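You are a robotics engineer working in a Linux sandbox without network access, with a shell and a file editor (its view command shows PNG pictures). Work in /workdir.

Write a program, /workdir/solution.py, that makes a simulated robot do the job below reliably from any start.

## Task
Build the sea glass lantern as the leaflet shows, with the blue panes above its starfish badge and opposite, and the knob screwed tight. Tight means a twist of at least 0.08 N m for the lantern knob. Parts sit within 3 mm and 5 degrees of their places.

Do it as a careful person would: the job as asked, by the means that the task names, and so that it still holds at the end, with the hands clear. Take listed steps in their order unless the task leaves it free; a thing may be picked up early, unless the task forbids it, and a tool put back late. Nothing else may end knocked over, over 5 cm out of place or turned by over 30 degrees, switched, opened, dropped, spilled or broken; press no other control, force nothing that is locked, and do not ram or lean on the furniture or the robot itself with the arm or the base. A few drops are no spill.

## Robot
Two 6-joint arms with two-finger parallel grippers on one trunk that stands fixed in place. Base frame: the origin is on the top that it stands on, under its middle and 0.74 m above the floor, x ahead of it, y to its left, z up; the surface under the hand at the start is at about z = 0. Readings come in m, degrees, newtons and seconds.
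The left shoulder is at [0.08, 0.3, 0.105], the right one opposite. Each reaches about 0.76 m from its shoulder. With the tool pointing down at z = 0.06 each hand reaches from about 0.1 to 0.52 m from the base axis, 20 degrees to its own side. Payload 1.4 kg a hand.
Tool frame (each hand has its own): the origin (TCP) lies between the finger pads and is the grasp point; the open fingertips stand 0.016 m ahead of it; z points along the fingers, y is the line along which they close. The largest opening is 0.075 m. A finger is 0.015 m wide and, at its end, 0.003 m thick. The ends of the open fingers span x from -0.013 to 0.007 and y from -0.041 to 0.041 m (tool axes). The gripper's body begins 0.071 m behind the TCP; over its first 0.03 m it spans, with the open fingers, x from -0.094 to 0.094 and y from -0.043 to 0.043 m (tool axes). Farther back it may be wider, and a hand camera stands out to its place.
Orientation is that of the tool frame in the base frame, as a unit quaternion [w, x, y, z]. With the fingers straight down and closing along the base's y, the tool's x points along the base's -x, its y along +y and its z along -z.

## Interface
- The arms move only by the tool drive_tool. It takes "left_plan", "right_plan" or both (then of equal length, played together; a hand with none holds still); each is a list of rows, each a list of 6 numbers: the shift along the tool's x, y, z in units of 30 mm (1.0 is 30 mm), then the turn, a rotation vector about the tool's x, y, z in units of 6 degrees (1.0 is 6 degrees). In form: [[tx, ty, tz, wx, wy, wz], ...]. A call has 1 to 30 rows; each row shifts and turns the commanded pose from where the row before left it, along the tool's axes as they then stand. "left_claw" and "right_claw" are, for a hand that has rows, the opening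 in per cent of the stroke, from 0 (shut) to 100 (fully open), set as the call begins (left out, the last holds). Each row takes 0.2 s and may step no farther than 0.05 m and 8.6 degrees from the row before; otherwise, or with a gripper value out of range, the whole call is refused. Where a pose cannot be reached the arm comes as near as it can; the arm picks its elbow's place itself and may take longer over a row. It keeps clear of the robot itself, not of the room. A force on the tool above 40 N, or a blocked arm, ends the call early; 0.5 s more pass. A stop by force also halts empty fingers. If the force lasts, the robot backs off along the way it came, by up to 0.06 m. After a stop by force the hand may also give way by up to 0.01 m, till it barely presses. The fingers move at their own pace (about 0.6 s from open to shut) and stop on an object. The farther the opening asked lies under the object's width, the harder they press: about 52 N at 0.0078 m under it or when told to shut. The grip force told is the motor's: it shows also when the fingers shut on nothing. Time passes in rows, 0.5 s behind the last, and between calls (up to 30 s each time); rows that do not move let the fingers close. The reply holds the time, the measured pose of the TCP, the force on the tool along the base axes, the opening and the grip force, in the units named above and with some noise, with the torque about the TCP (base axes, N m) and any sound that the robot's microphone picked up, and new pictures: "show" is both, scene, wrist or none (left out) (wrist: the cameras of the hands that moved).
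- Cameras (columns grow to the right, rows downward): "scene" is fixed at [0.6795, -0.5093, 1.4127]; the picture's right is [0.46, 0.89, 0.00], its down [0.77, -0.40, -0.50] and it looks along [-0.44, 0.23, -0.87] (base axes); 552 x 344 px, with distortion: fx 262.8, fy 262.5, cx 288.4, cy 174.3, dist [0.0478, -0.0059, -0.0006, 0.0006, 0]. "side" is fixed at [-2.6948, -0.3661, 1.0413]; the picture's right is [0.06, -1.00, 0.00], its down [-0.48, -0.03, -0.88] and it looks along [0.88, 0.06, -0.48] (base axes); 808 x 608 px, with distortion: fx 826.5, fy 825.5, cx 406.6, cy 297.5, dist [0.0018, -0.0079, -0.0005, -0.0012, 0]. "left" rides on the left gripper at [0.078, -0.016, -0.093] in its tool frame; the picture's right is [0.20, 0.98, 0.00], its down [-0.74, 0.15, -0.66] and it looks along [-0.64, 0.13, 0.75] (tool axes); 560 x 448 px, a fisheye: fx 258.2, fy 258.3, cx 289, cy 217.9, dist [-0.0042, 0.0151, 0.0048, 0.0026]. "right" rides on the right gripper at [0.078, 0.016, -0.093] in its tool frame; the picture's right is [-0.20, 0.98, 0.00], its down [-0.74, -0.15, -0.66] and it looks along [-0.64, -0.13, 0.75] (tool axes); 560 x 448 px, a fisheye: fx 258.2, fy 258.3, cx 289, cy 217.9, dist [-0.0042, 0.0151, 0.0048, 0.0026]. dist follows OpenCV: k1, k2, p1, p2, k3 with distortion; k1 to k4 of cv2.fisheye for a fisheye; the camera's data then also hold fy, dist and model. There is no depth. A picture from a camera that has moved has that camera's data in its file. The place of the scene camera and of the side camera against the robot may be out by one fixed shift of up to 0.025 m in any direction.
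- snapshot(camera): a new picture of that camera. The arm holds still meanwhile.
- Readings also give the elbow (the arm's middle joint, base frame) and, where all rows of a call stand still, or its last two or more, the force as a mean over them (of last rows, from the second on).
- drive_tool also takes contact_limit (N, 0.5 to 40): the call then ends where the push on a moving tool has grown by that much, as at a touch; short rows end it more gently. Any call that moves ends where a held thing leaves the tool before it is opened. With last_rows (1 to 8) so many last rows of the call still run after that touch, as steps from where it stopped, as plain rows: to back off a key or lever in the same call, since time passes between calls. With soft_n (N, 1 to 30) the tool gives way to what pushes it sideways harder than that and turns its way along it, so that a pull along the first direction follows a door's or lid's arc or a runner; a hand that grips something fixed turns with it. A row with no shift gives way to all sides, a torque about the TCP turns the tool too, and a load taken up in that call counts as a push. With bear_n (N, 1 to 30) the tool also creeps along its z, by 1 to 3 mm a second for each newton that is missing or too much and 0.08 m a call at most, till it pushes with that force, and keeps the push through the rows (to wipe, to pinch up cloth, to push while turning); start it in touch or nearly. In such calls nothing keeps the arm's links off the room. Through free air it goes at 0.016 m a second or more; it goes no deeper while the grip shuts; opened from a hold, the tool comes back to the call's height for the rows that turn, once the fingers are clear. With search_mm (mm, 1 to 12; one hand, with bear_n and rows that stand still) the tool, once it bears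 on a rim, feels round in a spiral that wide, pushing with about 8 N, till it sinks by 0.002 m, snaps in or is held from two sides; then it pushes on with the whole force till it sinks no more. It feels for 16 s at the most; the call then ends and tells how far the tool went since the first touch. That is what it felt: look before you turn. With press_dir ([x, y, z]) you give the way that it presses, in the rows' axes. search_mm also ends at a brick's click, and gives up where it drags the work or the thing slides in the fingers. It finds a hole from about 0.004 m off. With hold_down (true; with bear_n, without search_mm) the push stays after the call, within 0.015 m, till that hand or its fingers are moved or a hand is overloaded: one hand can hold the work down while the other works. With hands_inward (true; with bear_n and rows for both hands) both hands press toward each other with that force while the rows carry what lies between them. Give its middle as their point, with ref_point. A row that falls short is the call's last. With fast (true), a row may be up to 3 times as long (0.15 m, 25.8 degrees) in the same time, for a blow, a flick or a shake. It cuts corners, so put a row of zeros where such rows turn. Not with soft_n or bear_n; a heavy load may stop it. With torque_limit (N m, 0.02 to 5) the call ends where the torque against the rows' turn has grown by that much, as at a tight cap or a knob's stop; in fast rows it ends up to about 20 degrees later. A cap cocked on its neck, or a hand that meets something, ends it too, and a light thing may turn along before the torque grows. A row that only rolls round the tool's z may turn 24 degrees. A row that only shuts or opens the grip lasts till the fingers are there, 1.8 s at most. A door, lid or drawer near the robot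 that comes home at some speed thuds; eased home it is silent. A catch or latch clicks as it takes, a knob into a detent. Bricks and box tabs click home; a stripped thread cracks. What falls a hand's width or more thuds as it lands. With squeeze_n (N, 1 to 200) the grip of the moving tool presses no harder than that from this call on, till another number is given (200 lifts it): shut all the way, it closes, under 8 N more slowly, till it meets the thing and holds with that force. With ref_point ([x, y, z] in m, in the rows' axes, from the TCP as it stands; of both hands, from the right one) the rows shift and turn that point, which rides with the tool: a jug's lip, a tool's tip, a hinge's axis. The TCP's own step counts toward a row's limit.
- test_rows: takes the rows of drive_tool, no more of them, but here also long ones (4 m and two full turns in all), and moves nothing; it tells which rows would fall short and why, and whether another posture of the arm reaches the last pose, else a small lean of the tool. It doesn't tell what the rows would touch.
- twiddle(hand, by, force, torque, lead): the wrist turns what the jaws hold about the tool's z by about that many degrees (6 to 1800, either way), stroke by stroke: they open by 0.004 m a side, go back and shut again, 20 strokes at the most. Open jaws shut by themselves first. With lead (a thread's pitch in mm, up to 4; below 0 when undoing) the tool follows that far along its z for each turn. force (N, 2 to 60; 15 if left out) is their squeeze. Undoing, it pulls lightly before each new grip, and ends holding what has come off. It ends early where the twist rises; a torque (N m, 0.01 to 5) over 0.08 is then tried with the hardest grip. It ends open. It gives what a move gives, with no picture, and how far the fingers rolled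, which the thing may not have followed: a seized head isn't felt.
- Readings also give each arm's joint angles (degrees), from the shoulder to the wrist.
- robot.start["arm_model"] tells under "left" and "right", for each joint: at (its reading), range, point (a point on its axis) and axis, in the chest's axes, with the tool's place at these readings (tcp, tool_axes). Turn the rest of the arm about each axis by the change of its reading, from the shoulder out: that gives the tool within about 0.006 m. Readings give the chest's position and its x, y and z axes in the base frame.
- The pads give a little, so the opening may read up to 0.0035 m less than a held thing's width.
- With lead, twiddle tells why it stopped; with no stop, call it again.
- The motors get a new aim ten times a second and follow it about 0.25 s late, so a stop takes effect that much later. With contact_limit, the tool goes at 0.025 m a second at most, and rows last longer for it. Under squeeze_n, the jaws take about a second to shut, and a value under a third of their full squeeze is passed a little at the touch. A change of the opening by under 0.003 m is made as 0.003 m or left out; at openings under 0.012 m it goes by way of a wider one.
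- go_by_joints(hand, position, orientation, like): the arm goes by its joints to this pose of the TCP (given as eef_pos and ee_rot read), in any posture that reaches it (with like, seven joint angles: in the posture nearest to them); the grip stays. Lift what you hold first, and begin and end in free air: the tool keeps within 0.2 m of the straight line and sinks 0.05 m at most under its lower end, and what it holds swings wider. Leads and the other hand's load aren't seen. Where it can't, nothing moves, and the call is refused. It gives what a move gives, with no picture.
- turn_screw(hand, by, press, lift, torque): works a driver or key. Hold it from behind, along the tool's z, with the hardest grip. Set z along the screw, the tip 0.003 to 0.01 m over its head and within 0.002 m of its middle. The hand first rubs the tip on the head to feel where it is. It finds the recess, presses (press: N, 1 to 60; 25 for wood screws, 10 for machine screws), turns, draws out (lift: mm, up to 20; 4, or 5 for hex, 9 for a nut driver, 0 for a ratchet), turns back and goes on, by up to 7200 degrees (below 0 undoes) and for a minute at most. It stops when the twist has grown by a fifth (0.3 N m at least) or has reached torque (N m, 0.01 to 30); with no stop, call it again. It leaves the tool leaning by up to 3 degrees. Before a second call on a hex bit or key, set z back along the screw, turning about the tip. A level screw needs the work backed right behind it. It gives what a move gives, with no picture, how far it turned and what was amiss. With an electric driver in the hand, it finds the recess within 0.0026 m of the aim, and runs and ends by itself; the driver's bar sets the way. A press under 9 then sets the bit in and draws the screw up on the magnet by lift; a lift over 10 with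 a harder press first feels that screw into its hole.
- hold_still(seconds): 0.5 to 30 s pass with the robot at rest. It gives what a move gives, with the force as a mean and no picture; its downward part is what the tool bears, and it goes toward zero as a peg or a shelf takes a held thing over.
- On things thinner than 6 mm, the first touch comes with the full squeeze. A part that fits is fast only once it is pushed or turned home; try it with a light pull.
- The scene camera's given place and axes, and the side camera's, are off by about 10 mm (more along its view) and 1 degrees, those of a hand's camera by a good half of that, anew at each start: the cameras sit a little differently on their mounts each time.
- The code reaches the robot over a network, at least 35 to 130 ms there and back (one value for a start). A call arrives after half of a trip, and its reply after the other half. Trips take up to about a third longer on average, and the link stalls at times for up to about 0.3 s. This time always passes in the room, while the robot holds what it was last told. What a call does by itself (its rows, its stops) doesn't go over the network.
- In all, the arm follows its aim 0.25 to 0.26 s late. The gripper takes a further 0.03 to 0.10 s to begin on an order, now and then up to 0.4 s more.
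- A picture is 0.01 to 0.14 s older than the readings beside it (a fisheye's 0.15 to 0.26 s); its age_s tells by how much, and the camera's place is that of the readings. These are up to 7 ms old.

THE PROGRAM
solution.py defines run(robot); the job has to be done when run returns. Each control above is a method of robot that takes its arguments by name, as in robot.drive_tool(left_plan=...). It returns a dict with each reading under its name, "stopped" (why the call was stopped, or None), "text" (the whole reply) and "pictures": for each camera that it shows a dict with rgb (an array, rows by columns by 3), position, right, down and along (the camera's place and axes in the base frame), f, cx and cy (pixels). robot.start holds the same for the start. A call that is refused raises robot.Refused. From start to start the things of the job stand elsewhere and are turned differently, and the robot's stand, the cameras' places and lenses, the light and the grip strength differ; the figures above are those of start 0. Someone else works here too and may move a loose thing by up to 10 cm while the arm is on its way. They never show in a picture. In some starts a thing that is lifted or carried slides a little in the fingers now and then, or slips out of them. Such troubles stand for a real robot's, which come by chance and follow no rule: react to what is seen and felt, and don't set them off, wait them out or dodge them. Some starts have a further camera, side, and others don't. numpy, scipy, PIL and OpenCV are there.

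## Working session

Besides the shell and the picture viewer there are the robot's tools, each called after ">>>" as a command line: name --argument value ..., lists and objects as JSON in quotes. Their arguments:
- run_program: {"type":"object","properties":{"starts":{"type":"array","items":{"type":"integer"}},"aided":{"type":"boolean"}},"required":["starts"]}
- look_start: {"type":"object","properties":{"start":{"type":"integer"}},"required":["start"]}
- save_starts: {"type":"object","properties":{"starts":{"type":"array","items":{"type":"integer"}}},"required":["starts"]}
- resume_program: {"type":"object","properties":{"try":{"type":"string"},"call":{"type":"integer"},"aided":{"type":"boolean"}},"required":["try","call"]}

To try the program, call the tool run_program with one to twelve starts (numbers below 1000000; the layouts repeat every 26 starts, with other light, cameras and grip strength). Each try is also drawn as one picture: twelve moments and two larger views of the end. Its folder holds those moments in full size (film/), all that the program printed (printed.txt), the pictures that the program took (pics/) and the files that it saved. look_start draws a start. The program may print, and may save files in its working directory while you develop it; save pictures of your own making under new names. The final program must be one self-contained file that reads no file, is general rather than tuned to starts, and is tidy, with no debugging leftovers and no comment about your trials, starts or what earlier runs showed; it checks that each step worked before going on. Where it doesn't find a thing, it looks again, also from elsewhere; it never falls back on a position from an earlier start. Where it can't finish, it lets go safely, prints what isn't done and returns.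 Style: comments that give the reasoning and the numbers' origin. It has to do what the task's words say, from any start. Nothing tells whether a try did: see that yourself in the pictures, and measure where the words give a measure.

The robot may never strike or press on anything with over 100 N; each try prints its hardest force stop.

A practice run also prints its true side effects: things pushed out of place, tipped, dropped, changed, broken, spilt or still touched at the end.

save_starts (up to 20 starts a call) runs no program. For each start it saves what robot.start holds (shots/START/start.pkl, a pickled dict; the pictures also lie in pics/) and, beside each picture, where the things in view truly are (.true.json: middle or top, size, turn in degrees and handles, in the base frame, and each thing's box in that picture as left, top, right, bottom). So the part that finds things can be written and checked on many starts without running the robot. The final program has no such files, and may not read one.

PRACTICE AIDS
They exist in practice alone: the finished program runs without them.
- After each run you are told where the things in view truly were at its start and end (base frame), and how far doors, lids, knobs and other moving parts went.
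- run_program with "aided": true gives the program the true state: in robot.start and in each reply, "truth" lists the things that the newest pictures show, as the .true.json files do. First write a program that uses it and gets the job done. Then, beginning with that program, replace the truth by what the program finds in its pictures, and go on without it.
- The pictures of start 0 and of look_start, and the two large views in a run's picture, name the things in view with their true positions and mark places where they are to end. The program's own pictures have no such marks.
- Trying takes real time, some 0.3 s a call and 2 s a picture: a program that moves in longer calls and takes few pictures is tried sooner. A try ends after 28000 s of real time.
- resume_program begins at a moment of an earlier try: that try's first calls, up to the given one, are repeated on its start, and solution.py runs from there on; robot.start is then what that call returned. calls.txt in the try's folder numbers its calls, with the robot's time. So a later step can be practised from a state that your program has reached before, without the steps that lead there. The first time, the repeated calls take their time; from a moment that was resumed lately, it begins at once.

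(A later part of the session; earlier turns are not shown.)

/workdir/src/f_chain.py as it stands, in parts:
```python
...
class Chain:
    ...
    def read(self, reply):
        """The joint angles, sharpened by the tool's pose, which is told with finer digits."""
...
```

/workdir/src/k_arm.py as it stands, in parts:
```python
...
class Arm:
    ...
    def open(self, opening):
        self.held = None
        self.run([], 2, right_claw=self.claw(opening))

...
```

>>> run_program --starts '[1167,1162,1147]'

```text
start 1167: the program ran to its end; ended at 1177 s after 487 calls; force stops 0; side effects: none; picture: runs/056_start1167/film.png
truly, at the start (base frame, m): lantern post middle [0.587, -0.454, 0.069], turned -45.0 degrees; lantern post middle [0.626, -0.414, 0.069], turned -45.0 degrees; lantern post middle [0.666, -0.375, 0.069], turned -45.0 degrees; lantern post middle [0.706, -0.335, 0.069], turned -45.0 degrees; blue mosaic pane middle [0.253, 0.117, 0.055], turned -45.0 degrees; green mosaic pane middle [0.134, -0.001, 0.055], turned -45.0 degrees; green mosaic pane middle [0.214, 0.078, 0.055], turned -45.0 degrees; blue mosaic pane middle [0.174, 0.038, 0.055], turned -45.0 degrees; brass candle holder middle [0.209, -0.063, 0.019], turned -45.0 degrees; battery candle middle [0.256, -0.126, 0.037], turned 164.0 degrees; lantern top frame middle [0.319, -0.004, 0.013], turned -45.0 degrees; lantern roof middle [0.576, -0.265, 0.039], turned -45.0 degrees; lantern knob middle [0.455, -0.337, 0.024], turned -7.0 degrees; lantern base middle [0.398, -0.175, 0.019], turned -45.0 degrees; lantern post board middle [0.578, -0.327, 0.012], turned -45.0 degrees; lantern pane board middle [0.246, 0.006, 0.011], turned -45.0 degrees
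truly, at the end (base frame, m): lantern post middle [0.33, -0.174, 0.075], turned 45.0 degrees; lantern post middle [0.398, -0.242, 0.075], turned 45.0 degrees; lantern post middle [0.398, -0.107, 0.075], turned 45.0 degrees; lantern post middle [0.466, -0.175, 0.075], turned 45.0 degrees; blue mosaic pane middle [0.364, -0.208, 0.079], turned 134.0 degrees; green mosaic pane middle [0.432, -0.209, 0.079], turned -136.0 degrees; green mosaic pane middle [0.365, -0.14, 0.079], turned -136.0 degrees; blue mosaic pane middle [0.433, -0.141, 0.079], turned 134.0 degrees; brass candle holder middle [0.397, -0.175, 0.043], turned 31.0 degrees; battery candle middle [0.397, -0.175, 0.065], turned 156.0 degrees; lantern top frame middle [0.398, -0.175, 0.132], turned -46.0 degrees; lantern roof middle [0.398, -0.175, 0.159], turned -47.0 degrees; lantern knob middle [0.398, -0.175, 0.197], turned 26.0 degrees; lantern base middle [0.398, -0.175, 0.019], turned -45.0 degrees; lantern pane board middle [0.246, 0.006, 0.011], turned -45.0 degrees; lantern leaflet middle [0.619, -0.012, 0.133], turned -43.0 degrees

start 1162: the program ran to its end; ended at 1241 s after 539 calls; force stops 0; side effects: none; picture: runs/056_start1162/film.png
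truly, at the start (base frame, m): lantern post middle [0.587, -0.454, 0.069], turned -45.0 degrees; lantern post middle [0.626, -0.414, 0.069], turned -45.0 degrees; lantern post middle [0.666, -0.375, 0.069], turned -45.0 degrees; lantern post middle [0.706, -0.335, 0.069], turned -45.0 degrees; blue mosaic pane middle [0.253, 0.117, 0.055], turned -45.0 degrees; green mosaic pane middle [0.134, -0.001, 0.055], turned -45.0 degrees; green mosaic pane middle [0.214, 0.078, 0.055], turned -45.0 degrees; blue mosaic pane middle [0.174, 0.038, 0.055], turned -45.0 degrees; brass candle holder middle [0.175, -0.097, 0.019], turned 68.0 degrees; battery candle middle [0.26, -0.115, 0.037], turned -45.0 degrees; lantern top frame middle [0.319, -0.004, 0.013], turned -45.0 degrees; lantern roof middle [0.576, -0.265, 0.039], turned -45.0 degrees; lantern knob middle [0.431, -0.334, 0.024], turned -22.0 degrees; lantern base middle [0.398, -0.175, 0.019], turned -45.0 degrees; lantern post board middle [0.578, -0.327, 0.012], turned -45.0 degrees; lantern pane board middle [0.246, 0.006, 0.011], turned -45.0 degrees
truly, at the end (base frame, m): lantern post middle [0.33, -0.174, 0.075], turned 45.0 degrees; lantern post middle [0.398, -0.242, 0.075], turned 45.0 degrees; lantern post middle [0.399, -0.107, 0.075], turned 45.0 degrees; lantern post middle [0.466, -0.175, 0.075], turned 45.0 degrees; blue mosaic pane middle [0.364, -0.208, 0.079], turned 134.0 degrees; green mosaic pane middle [0.432, -0.209, 0.079], turned -136.0 degrees; green mosaic pane middle [0.365, -0.14, 0.079], turned -136.0 degrees; blue mosaic pane middle [0.433, -0.141, 0.079], turned 134.0 degrees; brass candle holder middle [0.398, -0.174, 0.043], turned 132.0 degrees; battery candle middle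 [0.397, -0.174, 0.065], turned -13.0 degrees; lantern top frame middle [0.398, -0.174, 0.132], turned -46.0 degrees; lantern roof middle [0.398, -0.174, 0.159], turned -47.0 degrees; lantern knob middle [0.398, -0.174, 0.197], turned -28.0 degrees; lantern base middle [0.398, -0.175, 0.019], turned -45.0 degrees; lantern pane board middle [0.246, 0.006, 0.011], turned -45.0 degrees; lantern post board middle [0.579, -0.327, 0.012], turned -45.0 degrees

start 1147: the program ran to its end; ended at 819 s after 375 calls; force stops 0; side effects: none; picture: runs/056_start1147/film.png
truly, at the start (base frame, m): lantern post middle [0.587, -0.454, 0.069], turned -45.0 degrees; lantern post middle [0.626, -0.414, 0.069], turned -45.0 degrees; lantern post middle [0.666, -0.375, 0.069], turned -45.0 degrees; lantern post middle [0.706, -0.335, 0.069], turned -45.0 degrees; blue mosaic pane middle [0.253, 0.117, 0.055], turned -45.0 degrees; green mosaic pane middle [0.134, -0.001, 0.055], turned -45.0 degrees; green mosaic pane middle [0.214, 0.078, 0.055], turned -45.0 degrees; blue mosaic pane middle [0.174, 0.038, 0.055], turned -45.0 degrees; brass candle holder middle [0.209, -0.063, 0.019], turned -45.0 degrees; battery candle middle [0.207, -0.188, 0.019], turned 141.0 degrees; lantern top frame middle [0.319, -0.004, 0.013], turned -45.0 degrees; lantern roof middle [0.538, -0.315, 0.039], turned 133.0 degrees; lantern knob middle [0.399, -0.407, 0.016], turned -62.0 degrees; lantern base middle [0.398, -0.175, 0.019], turned -45.0 degrees; lantern post board middle [0.578, -0.327, 0.012], turned -45.0 degrees; lantern pane board middle [0.246, 0.006, 0.011], turned -45.0 degrees
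truly, at the end (base frame, m): lantern post middle [0.324, -0.174, 0.075], turned 62.0 degrees; lantern post middle [0.408, -0.22, 0.075], turned 61.0 degrees; lantern post middle [0.371, -0.09, 0.075], turned -29.0 degrees; lantern post middle [0.455, -0.136, 0.075], turned 61.0 degrees; blue mosaic pane middle [0.247, 0.121, 0.055], turned -45.0 degrees; green mosaic pane middle [0.128, 0.002, 0.055], turned -45.0 degrees; green mosaic pane middle [0.207, 0.082, 0.055], turned -45.0 degrees; blue mosaic pane middle [0.335, -0.252, 0.058], turned -120.0 degrees; brass candle holder middle [0.39, -0.154, 0.043], turned -28.0 degrees; battery candle middle [0.39, -0.153, 0.065], turned -110.0 degrees; lantern top frame middle [0.312, 0.0, 0.013], turned -45.0 degrees; lantern roof middle [0.538, -0.315, 0.039], turned 133.0 degrees; lantern knob middle [0.399, -0.407, 0.016], turned -62.0 degrees; lantern base middle [0.389, -0.155, 0.019], turned -29.0 degrees; lantern pane board middle [0.239, 0.01, 0.011], turned -45.0 degrees; lantern post board middle [0.579, -0.327, 0.012], turned -45.0 degrees
Stopped: blue pane: the blue pane cannot be put in as it is held. Not done: fit 2 x blue pane, fit 2 x green pane, fit 1 x top frame, fit 1 x roof, fit 1 x knob, tighten the knob
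```

```bash
cd /workdir; python sum.py 056 | cut -c1-220 | head -80
```

```text
1147(L3) t819:  hol can(rest)x2 posx2 pos pos [#155 it does not sit in its place] <16N#185>x3 pos panx6 [#279 blue pane does not go in]x7 [#336 arm cannot go straight there] {base moved 19.8 tilt 2 at [0.395, -0.162, 0.0
1162(L18) t1241:  hol can pos posx3 [#102 it does not sit in its place] [#132 it does not sit in its place] <16N#156> <16N#162>x3 pos pos pan pan pan pan fra roo kno DONE strokes 22 last 0.07/2.4 0.05/2.2 0.38/1.9 0.75/1
1167(L23) t1177:  hol [#28 candle holder slipped out of fingers] {candle holder moved 34.0 tilt 1 at [0.21, -0.05, 0.023]} can pos pos pos pos pan pan pan pan fra roo kno DONE strokes 22 last 0.06/2.4 0.03/2.2 0.25/1.9 0
```

```bash
cd /workdir; awk '/===== blue pane/{f=1} f' runs/056_start1147/log.txt | grep -v "seed\|tint" | cut -c1-190 | head -90
```

```text
===== blue pane
choose blue pane cost 8.2 tilt 60 height 79 x -5 goal 1 [ 0.    0.    1.    0.44 -0.15  0.03]
  #222 t489 rows 0 sync=1 F [0. 1. 1.] w 42.2/0 dq [ 0.   0.1  0.  -0.5  0.7  0.8] 
  #223 t492 rows 14 right_c=29.3 F [-0. -0.  1.] w 22.2/0 dq [ 0.5 -0.1 -0.1 -0.3  0.7  0.9] 
   L87  board 0.70(3.3) pane 0.91 pane 0.89 pane 0.86 pane 0.94
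  #224 t494 rows 6  F [ 0. -1.  1.] w 22.2/0 dq [ 0.2 -0.4 -0.1  0.5  0.5 -0.1] 
   L88  board 0.43 pane 0.96(4.1) pane 0.97(2.2) pane 0.86(1.6) pane 0.96
  #225 t496 rows 7  F [ 1. -0.  1.] w 22.2/0 dq [-0.1 -0.2 -0.2  0.4  0.2 -0.3] 
grip miss [-0.27 -0.45 -1.53]
  #226 t497 rows 2  F [ 2. -0.  2.] w 22.2/0 dq [ 0.2 -0.5  0.4 -0.5  0.1  0.3] 
  #227 t499 rows 6 right_c=0 squeeze=40 F [-2. -2.  0.] w 3.4/36 dq [ 0.2 -0.2 -0.1 -0.3  0.1  0.1] 
  #228 t502 rows 8  F [ 0.  1. -3.] w 3.4/37 dq [-0.1  0.4  0.  -0.1  0.   0.1] 
   L89  board 0.38 pane 0.96 pane 1.00 pane 0.82 pane 0.99
in hand [-1.88 -0.03  1.18 -0.02  0.    0.01] opening 0.0034
  #229 t502 rows 0 sync=1 F [ 0. -0. -2.] w 3.4/37 dq [-0.1  0.4  0.  -0.1  0.   0.1] 
  #230 t510 rows 30  F [-3. -3. -3.] w 3.4/36 dq [-0.   0.2 -0.4 -0.5 -1.4 -1.3] 
  #231 t511 rows 3  F [-3. -4. -3.] w 3.4/36 dq [ 0.   0.3 -0.5 -0.  -0.9 -0.4] 
   L90  leafl 1.00 roof 0.99(2.0) pane 1.00(15.5) board 0.81 post 0.98 post 0.82 post 0.94 knob 0.75
ST arrive [ 13.   -1.1 120.3] [ 4.1 -7.5  0. ] sd [3.9 0.7 2.1]
  #232 t512 rows 0 sync=1 F [2. 2. 1.] w 3.4/36 dq [ 0.   0.3 -0.1  0.  -0.9 -0.3] 
  #233 t514 rows 6  F [3. 4. 2.] w 3.4/36 dq [ 0.  -0.2  0.7  0.   0.4  0.1] 
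   L91  base 0.84 leafl 0.94(1.3) roof 0.97 pane 1.00(1.3) board 0.80 post 0.96 post 0.80 post 0.95 candl 0.95 knob 0.76
ST arrive [  0.6  -2.  124.8] [ 4.4 -1.2  0.5] sd [3.1 0.6 1.6]
TRIAL [0. 0.]
  #234 t516 rows 7  F [-3. -4. -4.] w 3.4/36 dq [ 0.2 -0.  -0.  -0.1  0.5 -0.4] 
   L92  base 0.95 leafl 0.73 roof 0.99 pane 0.86 board 0.86 post 0.91 post 0.83 post 0.89 candl 0.87 knob 0.75
ST hover [ -0.6  -2.4 112.2] [ 2.2 -0.3  0.2] sd [0.7 0.4 0.8]
  #235 t518 rows 6  F [0. 1. 1.] w 3.4/36 dq [ 0.1 -0.2  0.   0.2 -0.1 -0. ] 
ST nudge 107 [  0.4  -2.2 107.3] [ 1.3 -0.2  0.1] sd [0.8 0.5 0.9]
  #236 t519 rows 5  F [-3. -4. -3.] w 3.4/36 dq [ 0.  -0.3  0.4 -0.  -0.1  0.2] 
ST nudge 107 [ -0.3  -1.2 106.2] [ 1.2 -0.2  0.2] sd [0.8 0.5 0.9]
  #237 t520 rows 4  F [-4. -4. -4.] w 3.4/37 dq [-0.   0.  -0.1 -0.  -0.   0.1] 
ST nudge 107 [  0.5   1.5 107. ] [ 1.5 -0.2  0.1] sd [0.8 0.5 0.9]
  #238 t522 rows 4  F [ 1.  0. -0.] w 3.4/36 dq [-0.   0.5 -0.5  0.2 -0.1  0.1] 
ST nudge 107 [ -0.    0.1 107.4] [ 1.3 -0.2  0.2] sd [0.8 0.6 0.9]
  #239 t524 rows 9  F [1. 1. 8.] w 3.4/37 dq [-0.  -0.8  0.5 -0.7  1.3  0.1] 
ST nudge 97 [  5.2  -2.2 101.5] [ 0.1 -1.4 -0.1] sd [0.8 0.6 1. ]
  #240 t526 rows 7  F [1. 1. 8.] w 3.4/36 dq [-0.2 -0.6  0.2 -0.1  1.6  0. ] 
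ST nudge 97 [  7.    0.3 100.7] [-0.6 -3.   0.4] sd [0.9 0.7 1. ]
TRIAL [0. 0.]
  #241 t528 rows 8  F [3. 5. 3.] w 3.4/36 dq [ 0.1  0.4 -0.1  0.5  0.3 -0.5] 
   L93  base 0.99 leafl 0.73 roof 0.97 pane 0.83(10.3) board 0.89 post 0.92 post 0.85 post 0.91 candl 0.89 knob 0.74
ST hover [ -9.9  -0.7 108.5] [2.2 6.1 0.3] sd [2.8 0.5 1.4]
  #242 t531 rows 9  F [-2. -1. -1.] w 3.4/36 dq [-0.  -0.4  0.5 -0.1 -0.1 -0. ] 
ST nudge 107 [  0.2  -2.6 108.5] [ 2.3  6.1 -1.1] sd [2.8 0.6 1.5]
  #243 t532 rows 5  F [-3. -4. -4.] w 3.4/37 dq [ 0.1 -0.3  0.3 -0.  -0.   0.2] 
ST nudge 107 [ -0.7   1.2 107.1] [ 2.3  6.1 -1. ] sd [2.8 0.6 1.5]
  #244 t534 rows 4  F [2. 3. 1.] w 3.4/36 dq [ 0.   0.   0.  -0.1 -0.1 -0. ] 
ST nudge 107 [  0.8   0.  107.3] [ 2.3  6.1 -1.2] sd [2.8 0.6 1.5]
  #245 t535 rows 4  F [-0. -0. -2.] w 3.4/36 dq [-0.   0.  -0.  -0.1 -0.   0.1] 
ST nudge 107 [  0.    0.6 107.4] [ 2.3  6.1 -1.1] sd [2.8 0.6 1.5]
  #246 t538 rows 9  F [2. 2. 4.] w 3.4/37 dq [-0.1 -0.2 -0.   0.1 -0.   0.1] 
ST nudge 97 [ 0.5 -1.1 97.1] [ 0.6  6.3 -1.3] sd [2.8 0.7 1.5]
  #247 t539 rows 4  F [1. 1. 4.] w 3.4/36 dq [-0.2 -0.4  0.2 -0.1 -0.1  0.1] 
ST nudge 97 [ 0.4 -0.8 96.9] [ 0.6  6.3 -1.3] sd [2.8 0.7 1.5]
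  #248 t540 rows 4  F [-3. -4. -0.] w 3.4/36 dq [-0.1 -0.3  0.2 -0.  -0.1  0.2] 
ST nudge 97 [-0.7  0.2 96.8] [ 0.6  6.3 -1.1] sd [2.8 0.7 1.5]
  #249 t542 rows 4  F [-3. -4. -3.] w 3.4/36 dq [-0.1 -0.3  0.2 -0.1 -0.1 -0. ] 
ST nudge 97 [ 0.4 -0.3 96.9] [ 0.6  6.3 -1.2] sd [2.8 0.7 1.5]
  #250 t544 rows 5  F [-2. -2.  5.] w 3.4/37 dq [-0.1 -0.6  0.2 -0.2  0.5 -0.1] 
ST nudge 93 [ 1.9 -0.1 96.3] [ 0.2  5.7 -1.1] sd [2.8 0.7 1.5]
  #251 t545 rows 7  F [4. 3. 1.] w 3.4/36 dq [ 0.1 -0.3  1.  -0.6 -1.1 -0.2] 
TRIAL [1.75 0.  ]
  #252 t547 rows 6  F [3. 5. 2.] w 3.4/36 dq [-0.   0.   0.3  0.3 -1.   0.2] 
   L94  base 0.95 leafl 0.89(1.2) roof 0.98(1.0) pane 0.85(1.1) board 0.76 post 0.96 post 0.84 post 0.93 candl 0.82 knob 0.72
ST hover [ -0.9  -1.4 109.5] [2.3 0.8 0.3] sd [2.2 0.5 1.1]
  #253 t549 rows 5  F [-3. -4. -3.] w 3.4/36 dq [ 0.  -0.2  0.2 -0.3 -0.1  0.2] 
ST nudge 107 [  1.7   1.7 107.6] [ 2.4  0.8 -0.1] sd [2.2 0.6 1.1]
  #254 t550 rows 4  F [1. 2. 0.] w 3.4/37 dq [ 0.   0.2 -0.2 -0.  -0.1  0.1] 
ST nudge 107 [  1.8   1.1 107.6] [ 2.4  0.8 -0.2] sd [2.2 0.6 1.2]
  #255 t552 rows 4  F [3. 4. 2.] w 3.4/36 dq [ 0.  -0.   0.6 -0.1 -0.   0. ] 
ST nudge 107 [  1.5  -3.  104.9] [ 1.7  0.9 -0.1] sd [2.2 0.6 1.2]
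  #256 t553 rows 5  F [ 0.  0. -0.] w 3.4/36 dq [ 0.   0.   0.2  0.1 -0.1  0.1] 
ST nudge 107 [  2.    1.3 107.7] [ 2.3  0.8 -0.2] sd [2.2 0.7 1.2]
  #257 t556 rows 9  F [-1. -1.  4.] w 3.4/36 dq [ 0.2 -0.6  0.4 -0.1  0.5  0.1] 
ST nudge 97 [  2.2  -1.2 100.8] [ 0.9  0.5 -0. ] sd [2.2 0.7 1.2]
  #258 t557 rows 6  F [-3. -4.  2.] w 3.4/36 dq [-0.1 -0.7 -0.1 -0.1  0.4 -0. ] 
ST nudge 97 [  5.5   1.  101. ] [ 0.8 -0.  -0.3] sd [2.2 0.7 1.3]
TRIAL [-1.75  0.  ]
  #259 t560 rows 9  F [3. 4. 2.] w 3.4/36 dq [-0.2 -0.2  0.8 -0.5 -0.5 -0.6] 
   L95  leafl 0.83 roof 0.94(2.6) pane 0.87(3.2) board 0.81 post 0.99 post 0.82 post 0.88 knob 0.81
ST hover [ -1.5  -6.6 111.9] [ 1.8  1.  -0.3] sd [1.4 0.6 0.8]
  #260 t562 rows 8  F [-3. -4. -3.] w 3.4/37 dq [-0.  -0.3  0.4 -0.1 -0.2  0.1] 
ST nudge 107 [ -3.    2.4 108.3] [1.8 1.1 0. ] sd [1.5 0.6 0.9]
  #261 t564 rows 5  F [ 0.  2. -1.] w 3.4/37 dq [-0.  -0.1  0.6 -0.2 -0.   0.1] 
ST nudge 107 [ -1.   -0.6 105.6] [ 1.2  1.1 -0.3] sd [1.5 0.7 0.9]
  #262 t565 rows 4  F [2. 3. 1.] w 3.4/36 dq [-0.   0.   0.5 -0.3 -0.1 -0.1] 
ST nudge 107 [ -2.    1.5 107.5] [ 1.7  1.1 -0. ] sd [1.5 0.7 1. ]
  #263 t566 rows 4  F [-1. -1. -1.] w 3.4/36 dq [-0.1  0.3 -0.3 -0.1 -0.1  0. ] 
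ST nudge 107 [ -1.    2.6 109. ] [ 2.   1.1 -0.1] sd [1.5 0.7 1. ]
```

```bash
cd /workdir; awk '/===== blue pane/{f=1} f' runs/056_start1147/log.txt | grep -v "seed\|tint\|nudge\|sync" | grep -v "^  #" | cut -c1-150 | sed -n 22,110p
```

```text
   L95  leafl 0.83 roof 0.94(2.6) pane 0.87(3.2) board 0.81 post 0.99 post 0.82 post 0.88 knob 0.81
ST hover [ -1.5  -6.6 111.9] [ 1.8  1.  -0.3] sd [1.4 0.6 0.8]
TRIAL [0.   1.75]
   L96  leafl 0.82 roof 0.97(1.3) pane 0.81(5.6) board 0.86 post 0.94 post 0.82 post 0.90 candl 0.86 knob 0.74
ST hover [ -7.1   1.3 110.9] [2.6 3.2 0.3] sd [2.2 0.6 1. ]
TRIAL [ 0.   -1.75]
   L97  leafl 1.00 roof 0.97(1.5) pane 0.88(2.1) board 0.86 post 0.96 post 0.81 post 0.93 knob 0.78
ST hover [ -1.4  -4.1 108.7] [ 2.3  2.6 -0. ] sd [2.  0.6 0.7]
TROUBLE the blue pane does not go in
   L98  base 0.88 leafl 0.70 roof 0.93 frame 0.98 board 0.59 pane 0.91(1.5) pane 0.94 pane 0.86 board 0.97 post 0.86 post 0.93 post 0.80 post 0.93 hol
   L99  base 0.88 leafl 0.97(2.2) roof 0.97(1.1) pane 0.82 board 0.80 post 0.89 post 0.80 post 0.77 post 0.84 holde 0.82 candl 0.89 knob 0.75
   L100  leafl 1.00 roof 0.99(1.5) pane 0.80 board 0.77 post 1.00 post 0.83 post 0.83 knob 0.77
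ST arrive [ -2.4  -3.6 120. ] [4.  0.3 0. ] sd [1.6 0.6 0.6]
TRIAL [0. 0.]
   L101  leafl 1.00 roof 0.99 pane 0.81 board 0.80 post 0.88 post 0.81 post 0.90 knob 0.78
ST hover [ -1.5  -0.2 111.1] [2.9 0.2 0. ] sd [1.6 0.6 0.6]
TRIAL [0. 0.]
   L102  leafl 1.00 roof 0.91 pane 0.83(8.7) board 0.83 post 0.93 post 0.84 post 0.92 knob 0.76
ST hover [ -8.3  -3.4 112.2] [2.3 5.6 0.1] sd [2.5 0.7 0.8]
TRIAL [1.75 0.  ]
   L103  leafl 1.00 roof 0.98(1.6) pane 0.84 board 0.82 post 0.90 post 0.84 post 0.88 knob 0.85
ST hover [  0.4  -1.4 109.7] [2.5 0.6 0.2] sd [2.1 0.7 0.6]
TRIAL [-1.75  0.  ]
   L104  leafl 1.00 roof 0.72 pane 0.82(9.2) board 0.86 post 0.85 post 0.85 post 0.90 knob 0.81
ST hover [-10.9  -1.8 110.5] [2.4 5.6 0.3] sd [2.7 0.7 0.9]
TRIAL [0.   1.75]
   L105  leafl 1.00 roof 0.84(1.1) pane 0.79(1.9) board 0.90 post 0.76 post 0.83 post 0.96 knob 0.80
ST hover [ -3.1   0.6 107.8] [ 2.1  1.5 -0.4] sd [2.2 0.7 0.7]
TRIAL [ 0.   -1.75]
   L106  leafl 1.00 roof 0.92 pane 0.77 board 0.86 post 0.84 post 0.76 knob 0.81
ST hover [ -2.5  -0.8 110.3] [2.5 1.3 0.1] sd [2.1 0.7 0.6]
TRIAL [1.75 1.75]
   L107  leafl 1.00 roof 0.80 pane 0.94(7.0) board 0.82 post 0.86 post 0.93 knob 0.77
ST hover [ -8.6   2.6 107.2] [2.4 4.1 0.1] sd [2.5 0.8 0.7]
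   L108  leafl 1.00 pane 0.93(8.0) post 0.73(4.1) post 0.98(2.6) post 0.79(1.2) knob 0.44
ST down 70 [ 3.1  3.7 89.7] [ 1.5  5.3 -0.3] sd [2.3 0.7 2.1]
TROUBLE the arm cannot go straight there
   L109  base 0.45 leafl 0.70 roof 0.89 frame 0.52(1.8) board 0.65 pane 0.98(1.8) pane 0.57 pane 0.60 board 0.98 post 0.57(2.3) post 0.47(4.2) post 0.
   L110  base 0.36 leafl 0.98(1.5) roof 0.96 pane 0.97 board 0.76 post 0.40(1.4) post 0.15 post 0.48(2.8) post 0.49(1.5) holde 0.33 candl 0.37 knob 0.
refind base moved 19.8 tilt 2 at [0.395, -0.162, 0.066]
TROUBLE no place to lay the blue pane down
   L111  base 0.88(1.6) leafl 0.47 roof 0.96(2.7) frame 0.56(2.9) pane 0.99 board 0.80 post 0.97 post 0.89 post 0.80 post 0.78 holde 0.95 candl 0.92 k
   L112  base 0.81 leafl 0.68 roof 0.91(1.3) frame 0.52(2.1) board 0.58 pane 0.42 pane 1.00 pane 0.70(1.1) pane 0.52 board 0.98 post 0.79 post 0.94 po
TROUBLE the blue pane cannot be put in as it is held
   L113  base 0.89(1.4) leafl 1.00(1.6) roof 0.95 frame 0.52(3.4) pane 0.98 board 0.80 post 1.00 post 0.94 post 0.78 post 0.79 holde 0.89 candl 0.86 k
   L114  base 0.93 leafl 0.82 roof 0.88(2.2) frame 0.44(2.6) board 0.64 pane 0.55 pane 1.00 pane 0.59 pane 0.62 board 0.99 post 0.80 post 0.98 post 0.
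TROUBLE no place to lay the blue pane down
   L115  base 0.83 leafl 1.00(1.6) roof 0.96 frame 0.53(4.2) pane 0.99 board 0.80 post 0.92 post 0.91 post 0.82 post 0.83 holde 0.98 candl 0.82 knob 0
   L116  base 0.86 leafl 0.80 roof 0.91(2.5) frame 0.45(1.8) board 0.65 pane 0.56 pane 1.00(6.4) pane 0.46 pane 0.64 board 0.99 post 0.84 post 0.92 po
TROUBLE the blue pane cannot be put in as it is held
   L117  base 0.94 leafl 1.00(1.6) roof 0.97 frame 0.34(1.6) pane 0.99(4.4) board 0.73 post 0.97 post 0.92 post 0.81 post 0.81 holde 0.94 candl 0.88 k
   L118  base 0.87 leafl 0.77 roof 0.89(2.1) frame 0.48(2.0) board 0.66 pane 0.62 pane 1.00 pane 0.55 pane 0.63 board 0.99 post 0.83 post 0.91 post 0.
TROUBLE no place to lay the blue pane down
   L119  base 0.85 leafl 1.00(1.5) roof 0.96 frame 0.39(2.0) pane 0.99 board 0.78 post 0.97 post 0.90 post 0.82 post 0.83 holde 0.93 candl 0.92 knob 0
   L120  base 0.90 leafl 0.73 roof 0.88(2.3) frame 0.45(1.8) board 0.68 pane 0.43 pane 1.00 pane 0.72 pane 0.67 board 0.97 post 0.84 post 0.94 post 0.
TROUBLE the blue pane cannot be put in as it is held
   L121  base 0.88 leafl 1.00(1.5) roof 0.96(1.2) frame 0.43(1.8) pane 0.99 board 0.79 post 0.91 post 0.94 post 0.83 post 0.77 holde 0.91 candl 0.87 k
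   L122  base 0.91 leafl 0.68 roof 0.88(2.2) frame 0.47(2.0) board 0.62 pane 0.52 pane 1.00 pane 0.76(1.5) pane 0.62 board 0.97 post 0.85 post 0.92 po
TROUBLE no place to lay the blue pane down
   L123  base 0.90 leafl 1.00(1.5) roof 0.97 frame 0.44(1.9) pane 1.00 board 0.82 post 0.99 post 0.92 post 0.84 post 0.79 holde 0.94 candl 0.92 knob 0
   L124  base 0.86 leafl 0.73 roof 0.90(2.0) frame 0.48(1.8) board 0.65 pane 0.44 pane 1.00 pane 0.66 pane 0.60 board 0.98 post 0.84 post 0.86 post 0.
TROUBLE the blue pane cannot be put in as it is held
GAVE UP blue pane: the blue pane cannot be put in as it is held 
   L125  base 0.68(1.0) leafl 0.87 roof 0.90(3.1) frame 0.25 board 0.32 pane 0.56(1.9) board 0.92 post 0.90 post 0.81 post 0.90 post 0.74 holde 0.58 c
```

```bash
cd /workdir; for s in 1147 1162; do grep -B12 "does not sit" runs/056_start$s/log.txt | grep -v "seed\|tint\|nudge\|sync" | grep -v "^  #" | cut -c1-170; echo; done
```

```text
ST down -1 [-0.  -0.4 -0.2] [-0.   0.   0.1] sd [0.4 0.2 0.1]
   L60  base 0.87 leafl 0.85(1.2) roof 0.92 frame 0.99 board 0.67 pane 0.92 pane 0.98 board 0.87 post 0.99 post 0.87(2.9) post 0.94 post 0.77 holde 0.78 candl 0.81
ST left [ 0.  -2.7  0.1] [-1.4  0.1 -0.1] sd [0.7 0.4 0.3]
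   L61  base 0.85 leafl 0.81 roof 0.87 frame 0.98(1.0) board 0.48 pane 0.95 pane 0.84 pane 0.85 board 0.94 post 0.86 post 0.91 post 0.91 post 0.82 holde 0.80 candl 0.94 k
   L62  base 0.88 leafl 0.97(1.2) roof 0.93 board 0.88 post 0.83 post 0.92(4.5) post 0.92 post 0.84 holde 0.85 candl 0.93 knob 0.78
ST inspected [-3.3 -0.2  2.6] [-0.1  0.1 -0.8] sd [0.5 0.9 1.2]
TROUBLE it does not sit in its place

ST down -1 [0.4 1.8 1.7] [ 0.5  0.2 -0.4] sd [0.3 0.2 0.1]
   L42  base 0.93 leafl 0.99 roof 0.99 frame 0.98(1.2) board 0.83 pane 0.97 pane 1.00 board 1.00 post 0.91(2.1) post 0.98 holde 0.88 candl 0.92
ST left [-0.2 -2.  -0. ] [-0.9  0.1 -0.3] sd [0.8 0.3 0.3]
   L43  base 0.94 leafl 0.73(1.1) roof 0.96 frame 1.00(1.4) board 0.65 pane 0.98 pane 0.91 board 0.96 post 0.89 post 0.97 post 0.96 post 0.96 holde 0.86 candl 0.98 knob 0
   L44  base 0.93 leafl 0.82 roof 0.97 frame 1.00 board 0.90 post 0.78 post 0.58 post 0.90(4.1) post 0.83 holde 0.95 candl 0.93 knob 0.81
ST inspected [-3.6 -1.3  2.2] [-0.2  0.2 -0.4] sd [0.5 0.9 1.1]
TROUBLE it does not sit in its place
--
ST down -1 [-0.1 -1.2  0.4] [ 0.2  0.4 -0.4] sd [0.5 0.2 0.2]
   L55  base 0.96 leafl 0.66 roof 0.97 frame 0.96(1.7) board 0.65 pane 0.91 pane 0.87 board 0.97 post 0.88 post 0.90(2.1) post 0.98 holde 0.91 candl 0.97 knob 0.72
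ST left [-0.3 -2.   0.2] [-1.1  0.2 -0.1] sd [0.6 0.3 0.5]
   L56  base 0.95 leafl 0.72 roof 0.96 frame 1.00 board 0.70 pane 0.99 pane 0.90 board 0.94 post 0.96 post 0.93 post 0.95 post 0.97 holde 0.89 candl 0.98 knob 0.91
   L57  base 0.92 leafl 0.76 roof 0.98 frame 1.00 board 0.91 post 0.77 post 0.52 post 0.93(4.0) post 0.85 holde 0.95 candl 0.93 knob 0.86
ST inspected [-3.8 -1.2  2. ] [-0.3  0.6  0.1] sd [0.4 0.9 1.1]
TROUBLE it does not sit in its place
```

```bash
cd /workdir; awk '/===== blue pane/{f=1} f' runs/056_start1147/log.txt | grep "TRIAL\|^ST\|^  #" | awk '/^  #/{n=$1; f=$0; sub(/.*F /,"",f); sub(/ w .*/,"",f); next} {print n, f, $0}' | grep -v "nudge 107" | sed -n 17,70p | cut -c1-120; grep -n "def post_shape" -A62 src/d_parts.py | head -120
```

```text
#258 [-3. -4.  2.] ST nudge 97 [  5.5   1.  101. ] [ 0.8 -0.  -0.3] sd [2.2 0.7 1.3]
#258 [-3. -4.  2.] TRIAL [-1.75  0.  ]
#259 [3. 4. 2.] ST hover [ -1.5  -6.6 111.9] [ 1.8  1.  -0.3] sd [1.4 0.6 0.8]
#264 [0. 0. 7.] ST nudge 97 [  3.6  -2.1 102.6] [ 0.2 -0.8 -0.2] sd [1.5 0.8 1. ]
#265 [-2. -4.  4.] ST nudge 97 [  5.6   2.9 102.3] [-0.2 -2.5  0.4] sd [1.6 0.8 1.1]
#265 [-2. -4.  4.] TRIAL [0.   1.75]
#266 [2. 3. 1.] ST hover [ -7.1   1.3 110.9] [2.6 3.2 0.3] sd [2.2 0.6 1. ]
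#270 [-2. -2.  4.] ST nudge 97 [  3.2   0.5 101.8] [ 1.2  2.3 -0.9] sd [2.2 0.7 1.1]
#271 [-1. -1.  6.] ST nudge 97 [  4.9   1.9 101.2] [ 0.7  1.3 -0.8] sd [2.2 0.7 1.1]
#271 [-1. -1.  6.] TRIAL [ 0.   -1.75]
#272 [ 1.  2. -0.] ST hover [ -1.4  -4.1 108.7] [ 2.3  2.6 -0. ] sd [2.  0.6 0.7]
#277 [-2. -3.  4.] ST nudge 97 [  3.8  -0.2 103.4] [ 1.7  1.6 -0.4] sd [2.  0.8 0.9]
#278 [-1. -1.  6.] ST nudge 97 [  5.5  -1.3 102.5] [ 1.  -0.2  0.1] sd [2.  0.8 0.9]
#286 [2. 5. 2.] ST arrive [ -2.4  -3.6 120. ] [4.  0.3 0. ] sd [1.6 0.6 0.6]
#286 [2. 5. 2.] TRIAL [0. 0.]
#287 [-3. -3. -2.] ST hover [ -1.5  -0.2 111.1] [2.9 0.2 0. ] sd [1.6 0.6 0.6]
#289 [-1. -1.  7.] ST nudge 97 [  6.9   1.7 105.4] [ 1.5 -1.7 -0.3] sd [1.6 0.7 0.7]
#290 [-1. -1.  7.] ST nudge 97 [  7.9   0.9 103.4] [ 0.1 -3.9  0.5] sd [1.6 0.7 0.8]
#290 [-1. -1.  7.] TRIAL [0. 0.]
#291 [2. 4. 0.] ST hover [ -8.3  -3.4 112.2] [2.3 5.6 0.1] sd [2.5 0.7 0.8]
#296 [-2. -5. -3.] ST nudge 97 [-0.3  2.5 99.3] [ 1.   5.6 -1.1] sd [2.5 0.9 1.1]
#297 [0. 0. 0.] ST nudge 97 [-0.3  2.2 99.1] [ 0.9  5.6 -1.1] sd [2.5 0.9 1.1]
#298 [1. 2. 1.] ST nudge 97 [ 0.7 -0.1 95.1] [ 0.4  5.6 -1.3] sd [2.5 0.9 1.1]
#299 [-1. -2.  1.] ST nudge 93 [-0.2  1.2 93.3] [ 0.3  5.6 -1.2] sd [2.5 0.9 1.1]
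#300 [-0. -1.  5.] ST nudge 89 [ 5.1  2.  93.4] [ 0.1  4.1 -1.4] sd [2.5 0.9 1.1]
#301 [-0. -1. -2.] TRIAL [1.75 0.  ]
#302 [2. 5. 1.] ST hover [  0.4  -1.4 109.7] [2.5 0.6 0.2] sd [2.1 0.7 0.6]
#304 [-2. -4.  4.] ST nudge 97 [  7.8   1.3 105. ] [ 1.  -1.1 -0.2] sd [2.1 0.7 0.8]
#305 [ 0. -0.  7.] ST nudge 97 [  9.1  -0.1 103.1] [-0.5 -3.7  0.7] sd [2.1 0.8 0.9]
#305 [ 0. -0.  7.] TRIAL [-1.75  0.  ]
#306 [2. 4. 0.] ST hover [-10.9  -1.8 110.5] [2.4 5.6 0.3] sd [2.7 0.7 0.9]
#309 [0. 1. 6.] ST nudge 97 [  3.5  -2.3 102.2] [ 0.7  4.1 -1.5] sd [2.7 0.8 1. ]
#310 [ 0. -0.  6.] ST nudge 97 [  4.4  -0.8 102.7] [-0.6  2.  -0.7] sd [2.7 0.9 1.1]
#310 [ 0. -0.  6.] TRIAL [0.   1.75]
#311 [ 2.  1. -2.] ST hover [ -3.1   0.6 107.8] [ 2.1  1.5 -0.4] sd [2.2 0.7 0.7]
#316 [0. 1. 1.] ST nudge 97 [ 0.9 -0.7 98.2] [ 1.8  1.5 -1.6] sd [2.2 0.9 0.9]
#317 [-2. -5. -2.] ST nudge 97 [ 0.7  1.5 95.3] [ 1.5  1.4 -1.6] sd [2.2 0.9 0.9]
#318 [-1. -5.  0.] ST nudge 93 [ 0.2  4.2 95. ] [ 1.6  1.2 -1.4] sd [2.2 0.9 1. ]
#319 [ 0. -4.  4.] ST nudge 89 [ 3.5  5.5 95.4] [ 1.3 -0.7 -1. ] sd [2.3 0.9 1. ]
#320 [3. 6. 1.] TRIAL [ 0.   -1.75]
#321 [1. 4. 0.] ST hover [ -2.5  -0.8 110.3] [2.5 1.3 0.1] sd [2.1 0.7 0.6]
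#326 [-1. -1.  5.] ST nudge 97 [  4.9  -4.7 105.1] [ 0.  -0.6 -0.5] sd [2.1 0.9 0.8]
#327 [-1. -5.  4.] ST nudge 97 [  7.2   0.1 104.4] [-1.  -2.9  0.3] sd [2.1 0.9 0.9]
#327 [-1. -5.  4.] TRIAL [1.75 1.75]
#328 [-0.  1. -3.] ST hover [ -8.6   2.6 107.2] [2.4 4.1 0.1] sd [2.5 0.8 0.7]
#333 [-0. -0.  1.] ST nudge 97 [ 1.9  2.1 97.2] [ 0.6  4.  -1.6] sd [2.5 0.9 0.9]
#334 [-2. -5. -2.] ST nudge 93 [ 1.3  2.2 93.6] [-0.4  4.  -1.6] sd [2.5 0.9 0.9]
#335 [-1. -2.  1.] ST nudge 89 [ 3.6 -0.1 90.4] [-1.1  3.7 -1.8] sd [2.5 0.9 0.9]
#336 [ 1. -0.  8.] ST down 70 [ 3.1  3.7 89.7] [ 1.5  5.3 -0.3] sd [2.3 0.7 2.1]
53:def post_shape():
54-    s = Shape("cream", 90, (0, 90))
55-    s.block((-9, 9), (-9, 9), (0, 112.4))
56-    s.drum((4, 112.4), (4, 116), (1.5, 122.5))
57-    s.stripe(112.4, 9, (99, 108), 5.5, 4, dark=True)    # the grooves end short of the foot
58-    s.uprights(9, (0, 112.4), 16)
59-    for k in range(4):
60-        out, side = rot(EZ * k * np.pi / 2)[:, :2].T
61-        s.edge(9 * out - 9 * side, 9 * out + 9 * side, 4)
62-        s.edge(9 * out - 2.2 * side + 18.4 * EZ, 9 * out + 2.2 * side + 18.4 * EZ, 2, dark=EZ)
63-        for e in (-1, 1):
64-            groove = 9 * out + 2.2 * e * side
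65-            s.edge(groove + 18 * EZ, groove + 104 * EZ, 12, dark=-e * side)
66-            s.edge(9 * out + 4 * e * side + 112.4 * EZ, 9 * (out + e * side) + 112.4 * EZ, 2)
67-    s.mantle((4, 112.4), (4, 117), 3)
68-    return s.finish()
69-
70-
71-def pane_shape(colour):
72-    s = Shape(colour, 180, (0, 90), rough=2)
73-    s.glossy = True
74-    s.block((-42.5, 42.5), (-2, 2), (0, 94))
75-    for y in (-2, 2):
76-        for z in (0, 94):
77-            s.edge((-42.5, y, z), (42.5, y, z), 14)
78-        for x in (-42.5, 42.5):
79-            s.edge((x, y, 0), (x, y, 94), 14)
80-    # The hand's camera sees a held pane edge on, and then only its corners tell where it ends.
81-    for x, z in ((-42.5, 0), (42.5, 0), (-42.5, 94), (42.5, 94)):
82-        s.edge((x, -2, z), (x, 2, z), 3)
83-    return s.finish()
84-
85-
86-def frame_shape():
87-    s = Shape()
88-    for e in (-1, 1):
89-        s.block((-60, 60), (36 * e, 60 * e), (0, 10))
90-        s.block((36 * e, 60 * e), (-36, 36), (0, 10))
91-    for z in (0, 10):
92-        s.square(60, z, 18)
93-        s.square(36, z, 12)
94-    s.uprights(60, (0, 10), 2)
95-    for x, y in CORNERS:
96-        s.square(4.6, 10, 2, (x * PITCH, y * PITCH), dark=1)
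97-    return s.finish()
98-
99-
100-def roof_shape():
101-    s = Shape("teal")
102-    s.solid([(x * r, y * r, z) for x, y in CORNERS for r, z in ((64, 8), (64, 11), (19.1, 31.6))])
103-    s.block((-35, 35), (-35, 35), (0, 8))
104-    s.block((-17.9, 17.9), (-17.9, 17.9), (31.6, CAP))
105-    s.paint = "brass"
106-    s.drum((2.7, CAP), (2.7, 59.5), (1.5, 61))
107-    s.square(64, 11, 20)
108-    s.square(17.9, CAP, 8)
109-    s.square(17.9, 31.6, 8)
110-    s.uprights(17.9, (31.6, CAP), 4)
111-    for x, y in CORNERS:
112-        s.edge((64 * x, 64 * y, 11), (19.1 * x, 19.1 * y, 31.6), 10)
113-    s.mantle((2.7, CAP), (2.7, 59.5), 4)
114-    s.shoulder(1.5, 61, 12)
115-    return s.finish()
```

```bash
cd /workdir; cat > t80.py <<'E'
import glob,re
n=0;rows=[]
for f in sorted(glob.glob('runs/0[2-5]*/log.txt')):
    if int(f[5:8])<28: continue
    t=open(f).read()
    for k,sec in enumerate(t.split('===== ')[1:]):
        if 'pane' not in sec[:14]: continue
        n+=1
        arr=re.findall(r'ST arrive \[([^\]]*)\] \[([^\]]*)\]',sec)
        tr=len(re.findall('TRIAL',sec)); ch=re.findall(r'choose .* tilt (\S+) height (\S+)',sec)
        trb=re.findall('TROUBLE (.*)',sec)
        first=sec.split('TRIAL')[0]
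        na=len(re.findall('ST arrive',first))
        if tr>2 or na>1 or trb:
            print(f[5:18],k,ch[:3],'arrives',na,[a[1].split()[1] for a in arr[:1]],[a[0].split()[0] for a in arr[:1]],'trials',tr,[x[:28] for x in trb[:3]])
print(n)
E
python t80.py; grep -n "RACKS\|SEATS" -A1 src/d_parts.py | head -20; grep -n "def board_shape" -A28 src/d_parts.py; grep -n "def base_shape" -A24 src/d_parts.py
```

```text
028_start14/l 6 [('60', '79'), ('55', '80')] arrives 1 ['0.4'] ['-2.7'] trials 2 ['it does not sit in its place', 'the hand finds no way to tak']
028_start15/l 6 [('60', '79')] arrives 2 ['-2.5'] ['-0.3'] trials 1 []
028_start19/l 8 [('30', '87'), ('30', '82')] arrives 1 ['-2.8'] ['1.'] trials 2 ['it does not sit in its place']
028_start20/l 6 [('60', '79')] arrives 0 [] [] trials 0 ['the blue pane slipped out of', 'the hand finds no way to tak', 'the hand finds no way to tak']
028_start21/l 8 [('30', '87')] arrives 2 ['-2.5'] ['-2.6'] trials 1 []
028_start23/l 9 [('25', '87'), ('25', '87')] arrives 1 ['-1.6'] ['-1.9'] trials 2 ['it does not sit in its place']
029_start162/ 7 [('40', '87'), ('40', '87'), ('25', '87')] arrives 1 ['2.2'] ['-7.1'] trials 21 ['the blue pane does not go in', 'the blue pane does not go in']
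029_start162/ 8 [('25', '87')] arrives 1 ['-2.8'] ['1.5'] trials 1 ['it does not sit in its place']
031_start186/ 6 [('40', '87')] arrives 2 ['-0.7'] ['-3.7'] trials 1 []
031_start186/ 8 [('30', '87')] arrives 2 ['-3.6'] ['0.6'] trials 1 []
031_start186/ 9 [('20', '87'), ('20', '72')] arrives 1 ['-3.3'] ['0.1'] trials 1 ['the green pane is not where ']
032_start209/ 7 [('45', '86'), ('30', '87')] arrives 1 ['-1.'] ['-3.1'] trials 4 []
032_start218/ 9 [('25', '87'), ('25', '87')] arrives 1 ['-1.8'] ['-0.2'] trials 2 ['it does not sit in its place']
032_start227/ 8 [('30', '87')] arrives 2 ['-2.6'] ['1.9'] trials 1 []
032_start228/ 9 [('25', '87'), ('30', '87')] arrives 1 ['-1.7'] ['-1.3'] trials 2 ['it does not sit in its place']
033_start210/ 8 [('30', '87')] arrives 2 ['-2.5'] ['-1.3'] trials 1 []
033_start217/ 9 [('20', '82'), ('25', '87')] arrives 1 ['-1.5'] ['-3.7'] trials 2 ['it does not sit in its place']
036_start1050 6 [('55', '65'), ('55', '75')] arrives 1 ['0.2'] ['-6.'] trials 1 ['the blue pane is not where i']
036_start1050 7 [('35', '72')] arrives 1 ['-1.4'] ['-5.9'] trials 7 ['the blue pane does not go in', 'it does not sit in its place', 'the hand finds no way to tak']
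056_start1147 6 [('60', '79')] arrives 2 ['-7.5'] ['13.'] trials 13 ['the blue pane does not go in', 'the arm cannot go straight t', 'no place to lay the blue pan']
056_start1162 8 [('30', '87')] arrives 2 ['-2.7'] ['-1.4'] trials 1 []
056_start1167 9 [('25', '87')] arrives 2 ['-1.7'] ['1.2'] trials 1 []
200
14:POST_RACKS = [((75, 114), (-104, 104), 24)]
15:PANE_RACKS = [((-105, -45), (y - 6, y + 6), 22) for y in SLOTS]
16:POST_SEATS = [shift(96 * MM, y * MM, BOARD * MM) for y in SLOTS]
17:PANE_SEATS = [shift(-74.5 * MM, y * MM, BOARD * MM) for y in SLOTS]
18-
40:def board_shape(racks, load=None, seats=()):
41-    s = Shape("wood", 360, rough=4)
42-    s.block((-130, 130), (-120, 120), (0, BOARD))
43-    s.rectangle((-130, 130), (-120, 120), BOARD)
44-    s.rectangle((-130, 130), (-120, 120), 0)
45-    for x, y, top in racks:
46-        s.block(x, y, (BOARD, top))
47-        s.rectangle(x, y, top)
48-    for seat in seats:
49-        s.include(load, seat)
50-    return s.finish()
51-
52-
53-def post_shape():
54-    s = Shape("cream", 90, (0, 90))
55-    s.block((-9, 9), (-9, 9), (0, 112.4))
56-    s.drum((4, 112.4), (4, 116), (1.5, 122.5))
57-    s.stripe(112.4, 9, (99, 108), 5.5, 4, dark=True)    # the grooves end short of the foot
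58-    s.uprights(9, (0, 112.4), 16)
59-    for k in range(4):
60-        out, side = rot(EZ * k * np.pi / 2)[:, :2].T
61-        s.edge(9 * out - 9 * side, 9 * out + 9 * side, 4)
62-        s.edge(9 * out - 2.2 * side + 18.4 * EZ, 9 * out + 2.2 * side + 18.4 * EZ, 2, dark=EZ)
63-        for e in (-1, 1):
64-            groove = 9 * out + 2.2 * e * side
65-            s.edge(groove + 18 * EZ, groove + 104 * EZ, 12, dark=-e * side)
66-            s.edge(9 * out + 4 * e * side + 112.4 * EZ, 9 * (out + e * side) + 112.4 * EZ, 2)
67-    s.mantle((4, 112.4), (4, 117), 3)
68-    return s.finish()
20:def base_shape():
21-    s = Shape("slate")
22-    s.block((-75, 75), (-75, 75), (0, 13))
23-    s.paint = "pale"
24-    s.block((-68, 68), (-68, 68), (13, DECK))
25-    s.paint = "brass"
26-    s.tube(26, 28.7, (DECK, 38))
27-    s.square(75, 13, 20)
28-    s.square(75, 0, 10)
29-    s.square(68, DECK, 24)
30-    s.square(68, 13, 14, dark=-1)
31-    for x, y in CORNERS:
32-        s.square(9.15, DECK, 4, (x * PITCH, y * PITCH), dark=1)
33-    s.circle(26, 38, 24)
34-    s.circle(28.7, 38, 24)
35-    s.circle(26, DECK, 24, dark=-1)
36-    s.circle(28.7, DECK, 24, dark=1)
37-    return s.finish()
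38-
39-
40-def board_shape(racks, load=None, seats=()):
41-    s = Shape("wood", 360, rough=4)
42-    s.block((-130, 130), (-120, 120), (0, BOARD))
43-    s.rectangle((-130, 130), (-120, 120), BOARD)
44-    s.rectangle((-130, 130), (-120, 120), 0)
```

```bash
cd /workdir; cat > t81.py <<'E'
import glob,re,numpy as np
ok={}
for f in sorted(glob.glob('runs/0[2-5]*/log.txt')):
    if int(f[5:8])<28: continue
    L=open(f).read().split('\n'); name=''
    for i,l in enumerate(L):
        if l.startswith('====='): name=l[6:].split()[-1]
        if l.startswith('ST inspected'):
            v=[float(x) for x in ' '.join(re.findall(r'\[([^\]]*)\]',l)[:2]).split()]
            if 'does not sit' in L[i+1]:
                left=[x for x in L[max(0,i-14):i] if x.startswith('ST left')]
                print(f[5:18],name,v,'| left',left[-1][8:26] if left else '')
            else: ok.setdefault(name,[]).append(v)
for k,v in ok.items():
    v=np.array(v); print(k,len(v),'xy',np.percentile(np.hypot(v[:,0],v[:,1]),[50,90,99]).round(1),'z',np.percentile(v[:,2],[1,10,50,90,99]).round(1))
E
python t81.py
```

```text
029_start162/ pane [2.5, 3.4, 2.0, 2.1, -0.6, 1.4] | left [-0.1 -0.  -0.2] [
030_start12/l frame [0.0, 0.0, -0.0, 0.0, 0.0, -0.0] | left [ 0.  0. -0.] [ 0.
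030_start12/l roof [0.0, 0.0, 0.0, -0.0, 0.0, 0.0] | left [-0.  0. -0.] [-0.
030_start12/l knob [-0.0, 0.0, -0.0, 0.0, -0.0, 0.0] | left [-0.  0. -0.] [-0.
031_start185/ post [-2.5, -0.4, 1.8, 0.5, 0.1, -0.5] | left [-1.   3.7  4.2] [
031_start202/ frame [-0.0, 0.0, 0.0, 0.0, 0.0, -0.0] | left [-0.  0.  0.] [ 0.
032_start218/ pane [-1.7, 4.8, 4.7, 1.8, -0.0, -0.6] | left [ 0.1 -0.   0.1] [
032_start218/ knob [15.3, 10.7, 6.6, -4.8, -0.5, 0.1] | left [0. 0. 0.] [ 0. -0
032_start228/ pane [0.6, -1.4, 5.7, 0.6, -0.3, -0.8] | left [0.3 0.1 0.3] [ 0.
033_start217/ pane [0.8, -0.9, 5.8, 0.3, -0.4, -0.8] | left [0.2 0.1 0.2] [ 0.
036_start1050 pane [-5.6, 0.3, 5.6, -1.6, 3.5, -0.3] | left [ 0. -0.  0.] [0. 
056_start1147 post [-3.3, -0.2, 2.6, -0.1, 0.1, -0.8] | left [ 0.  -2.7  0.1] [
056_start1162 post [-3.6, -1.3, 2.2, -0.2, 0.2, -0.4] | left [-0.2 -2.  -0. ] [
056_start1162 post [-3.8, -1.2, 2.0, -0.3, 0.6, 0.1] | left [-0.3 -2.   0.2] [
pane 199 xy [0.2 0.3 0.5] z [-0.7 -0.6 -0.4 -0.2  0.1]
post 12 xy [0.6 1.4 1.7] z [-0.2 -0.1  0.4  0.6  0.7]
```

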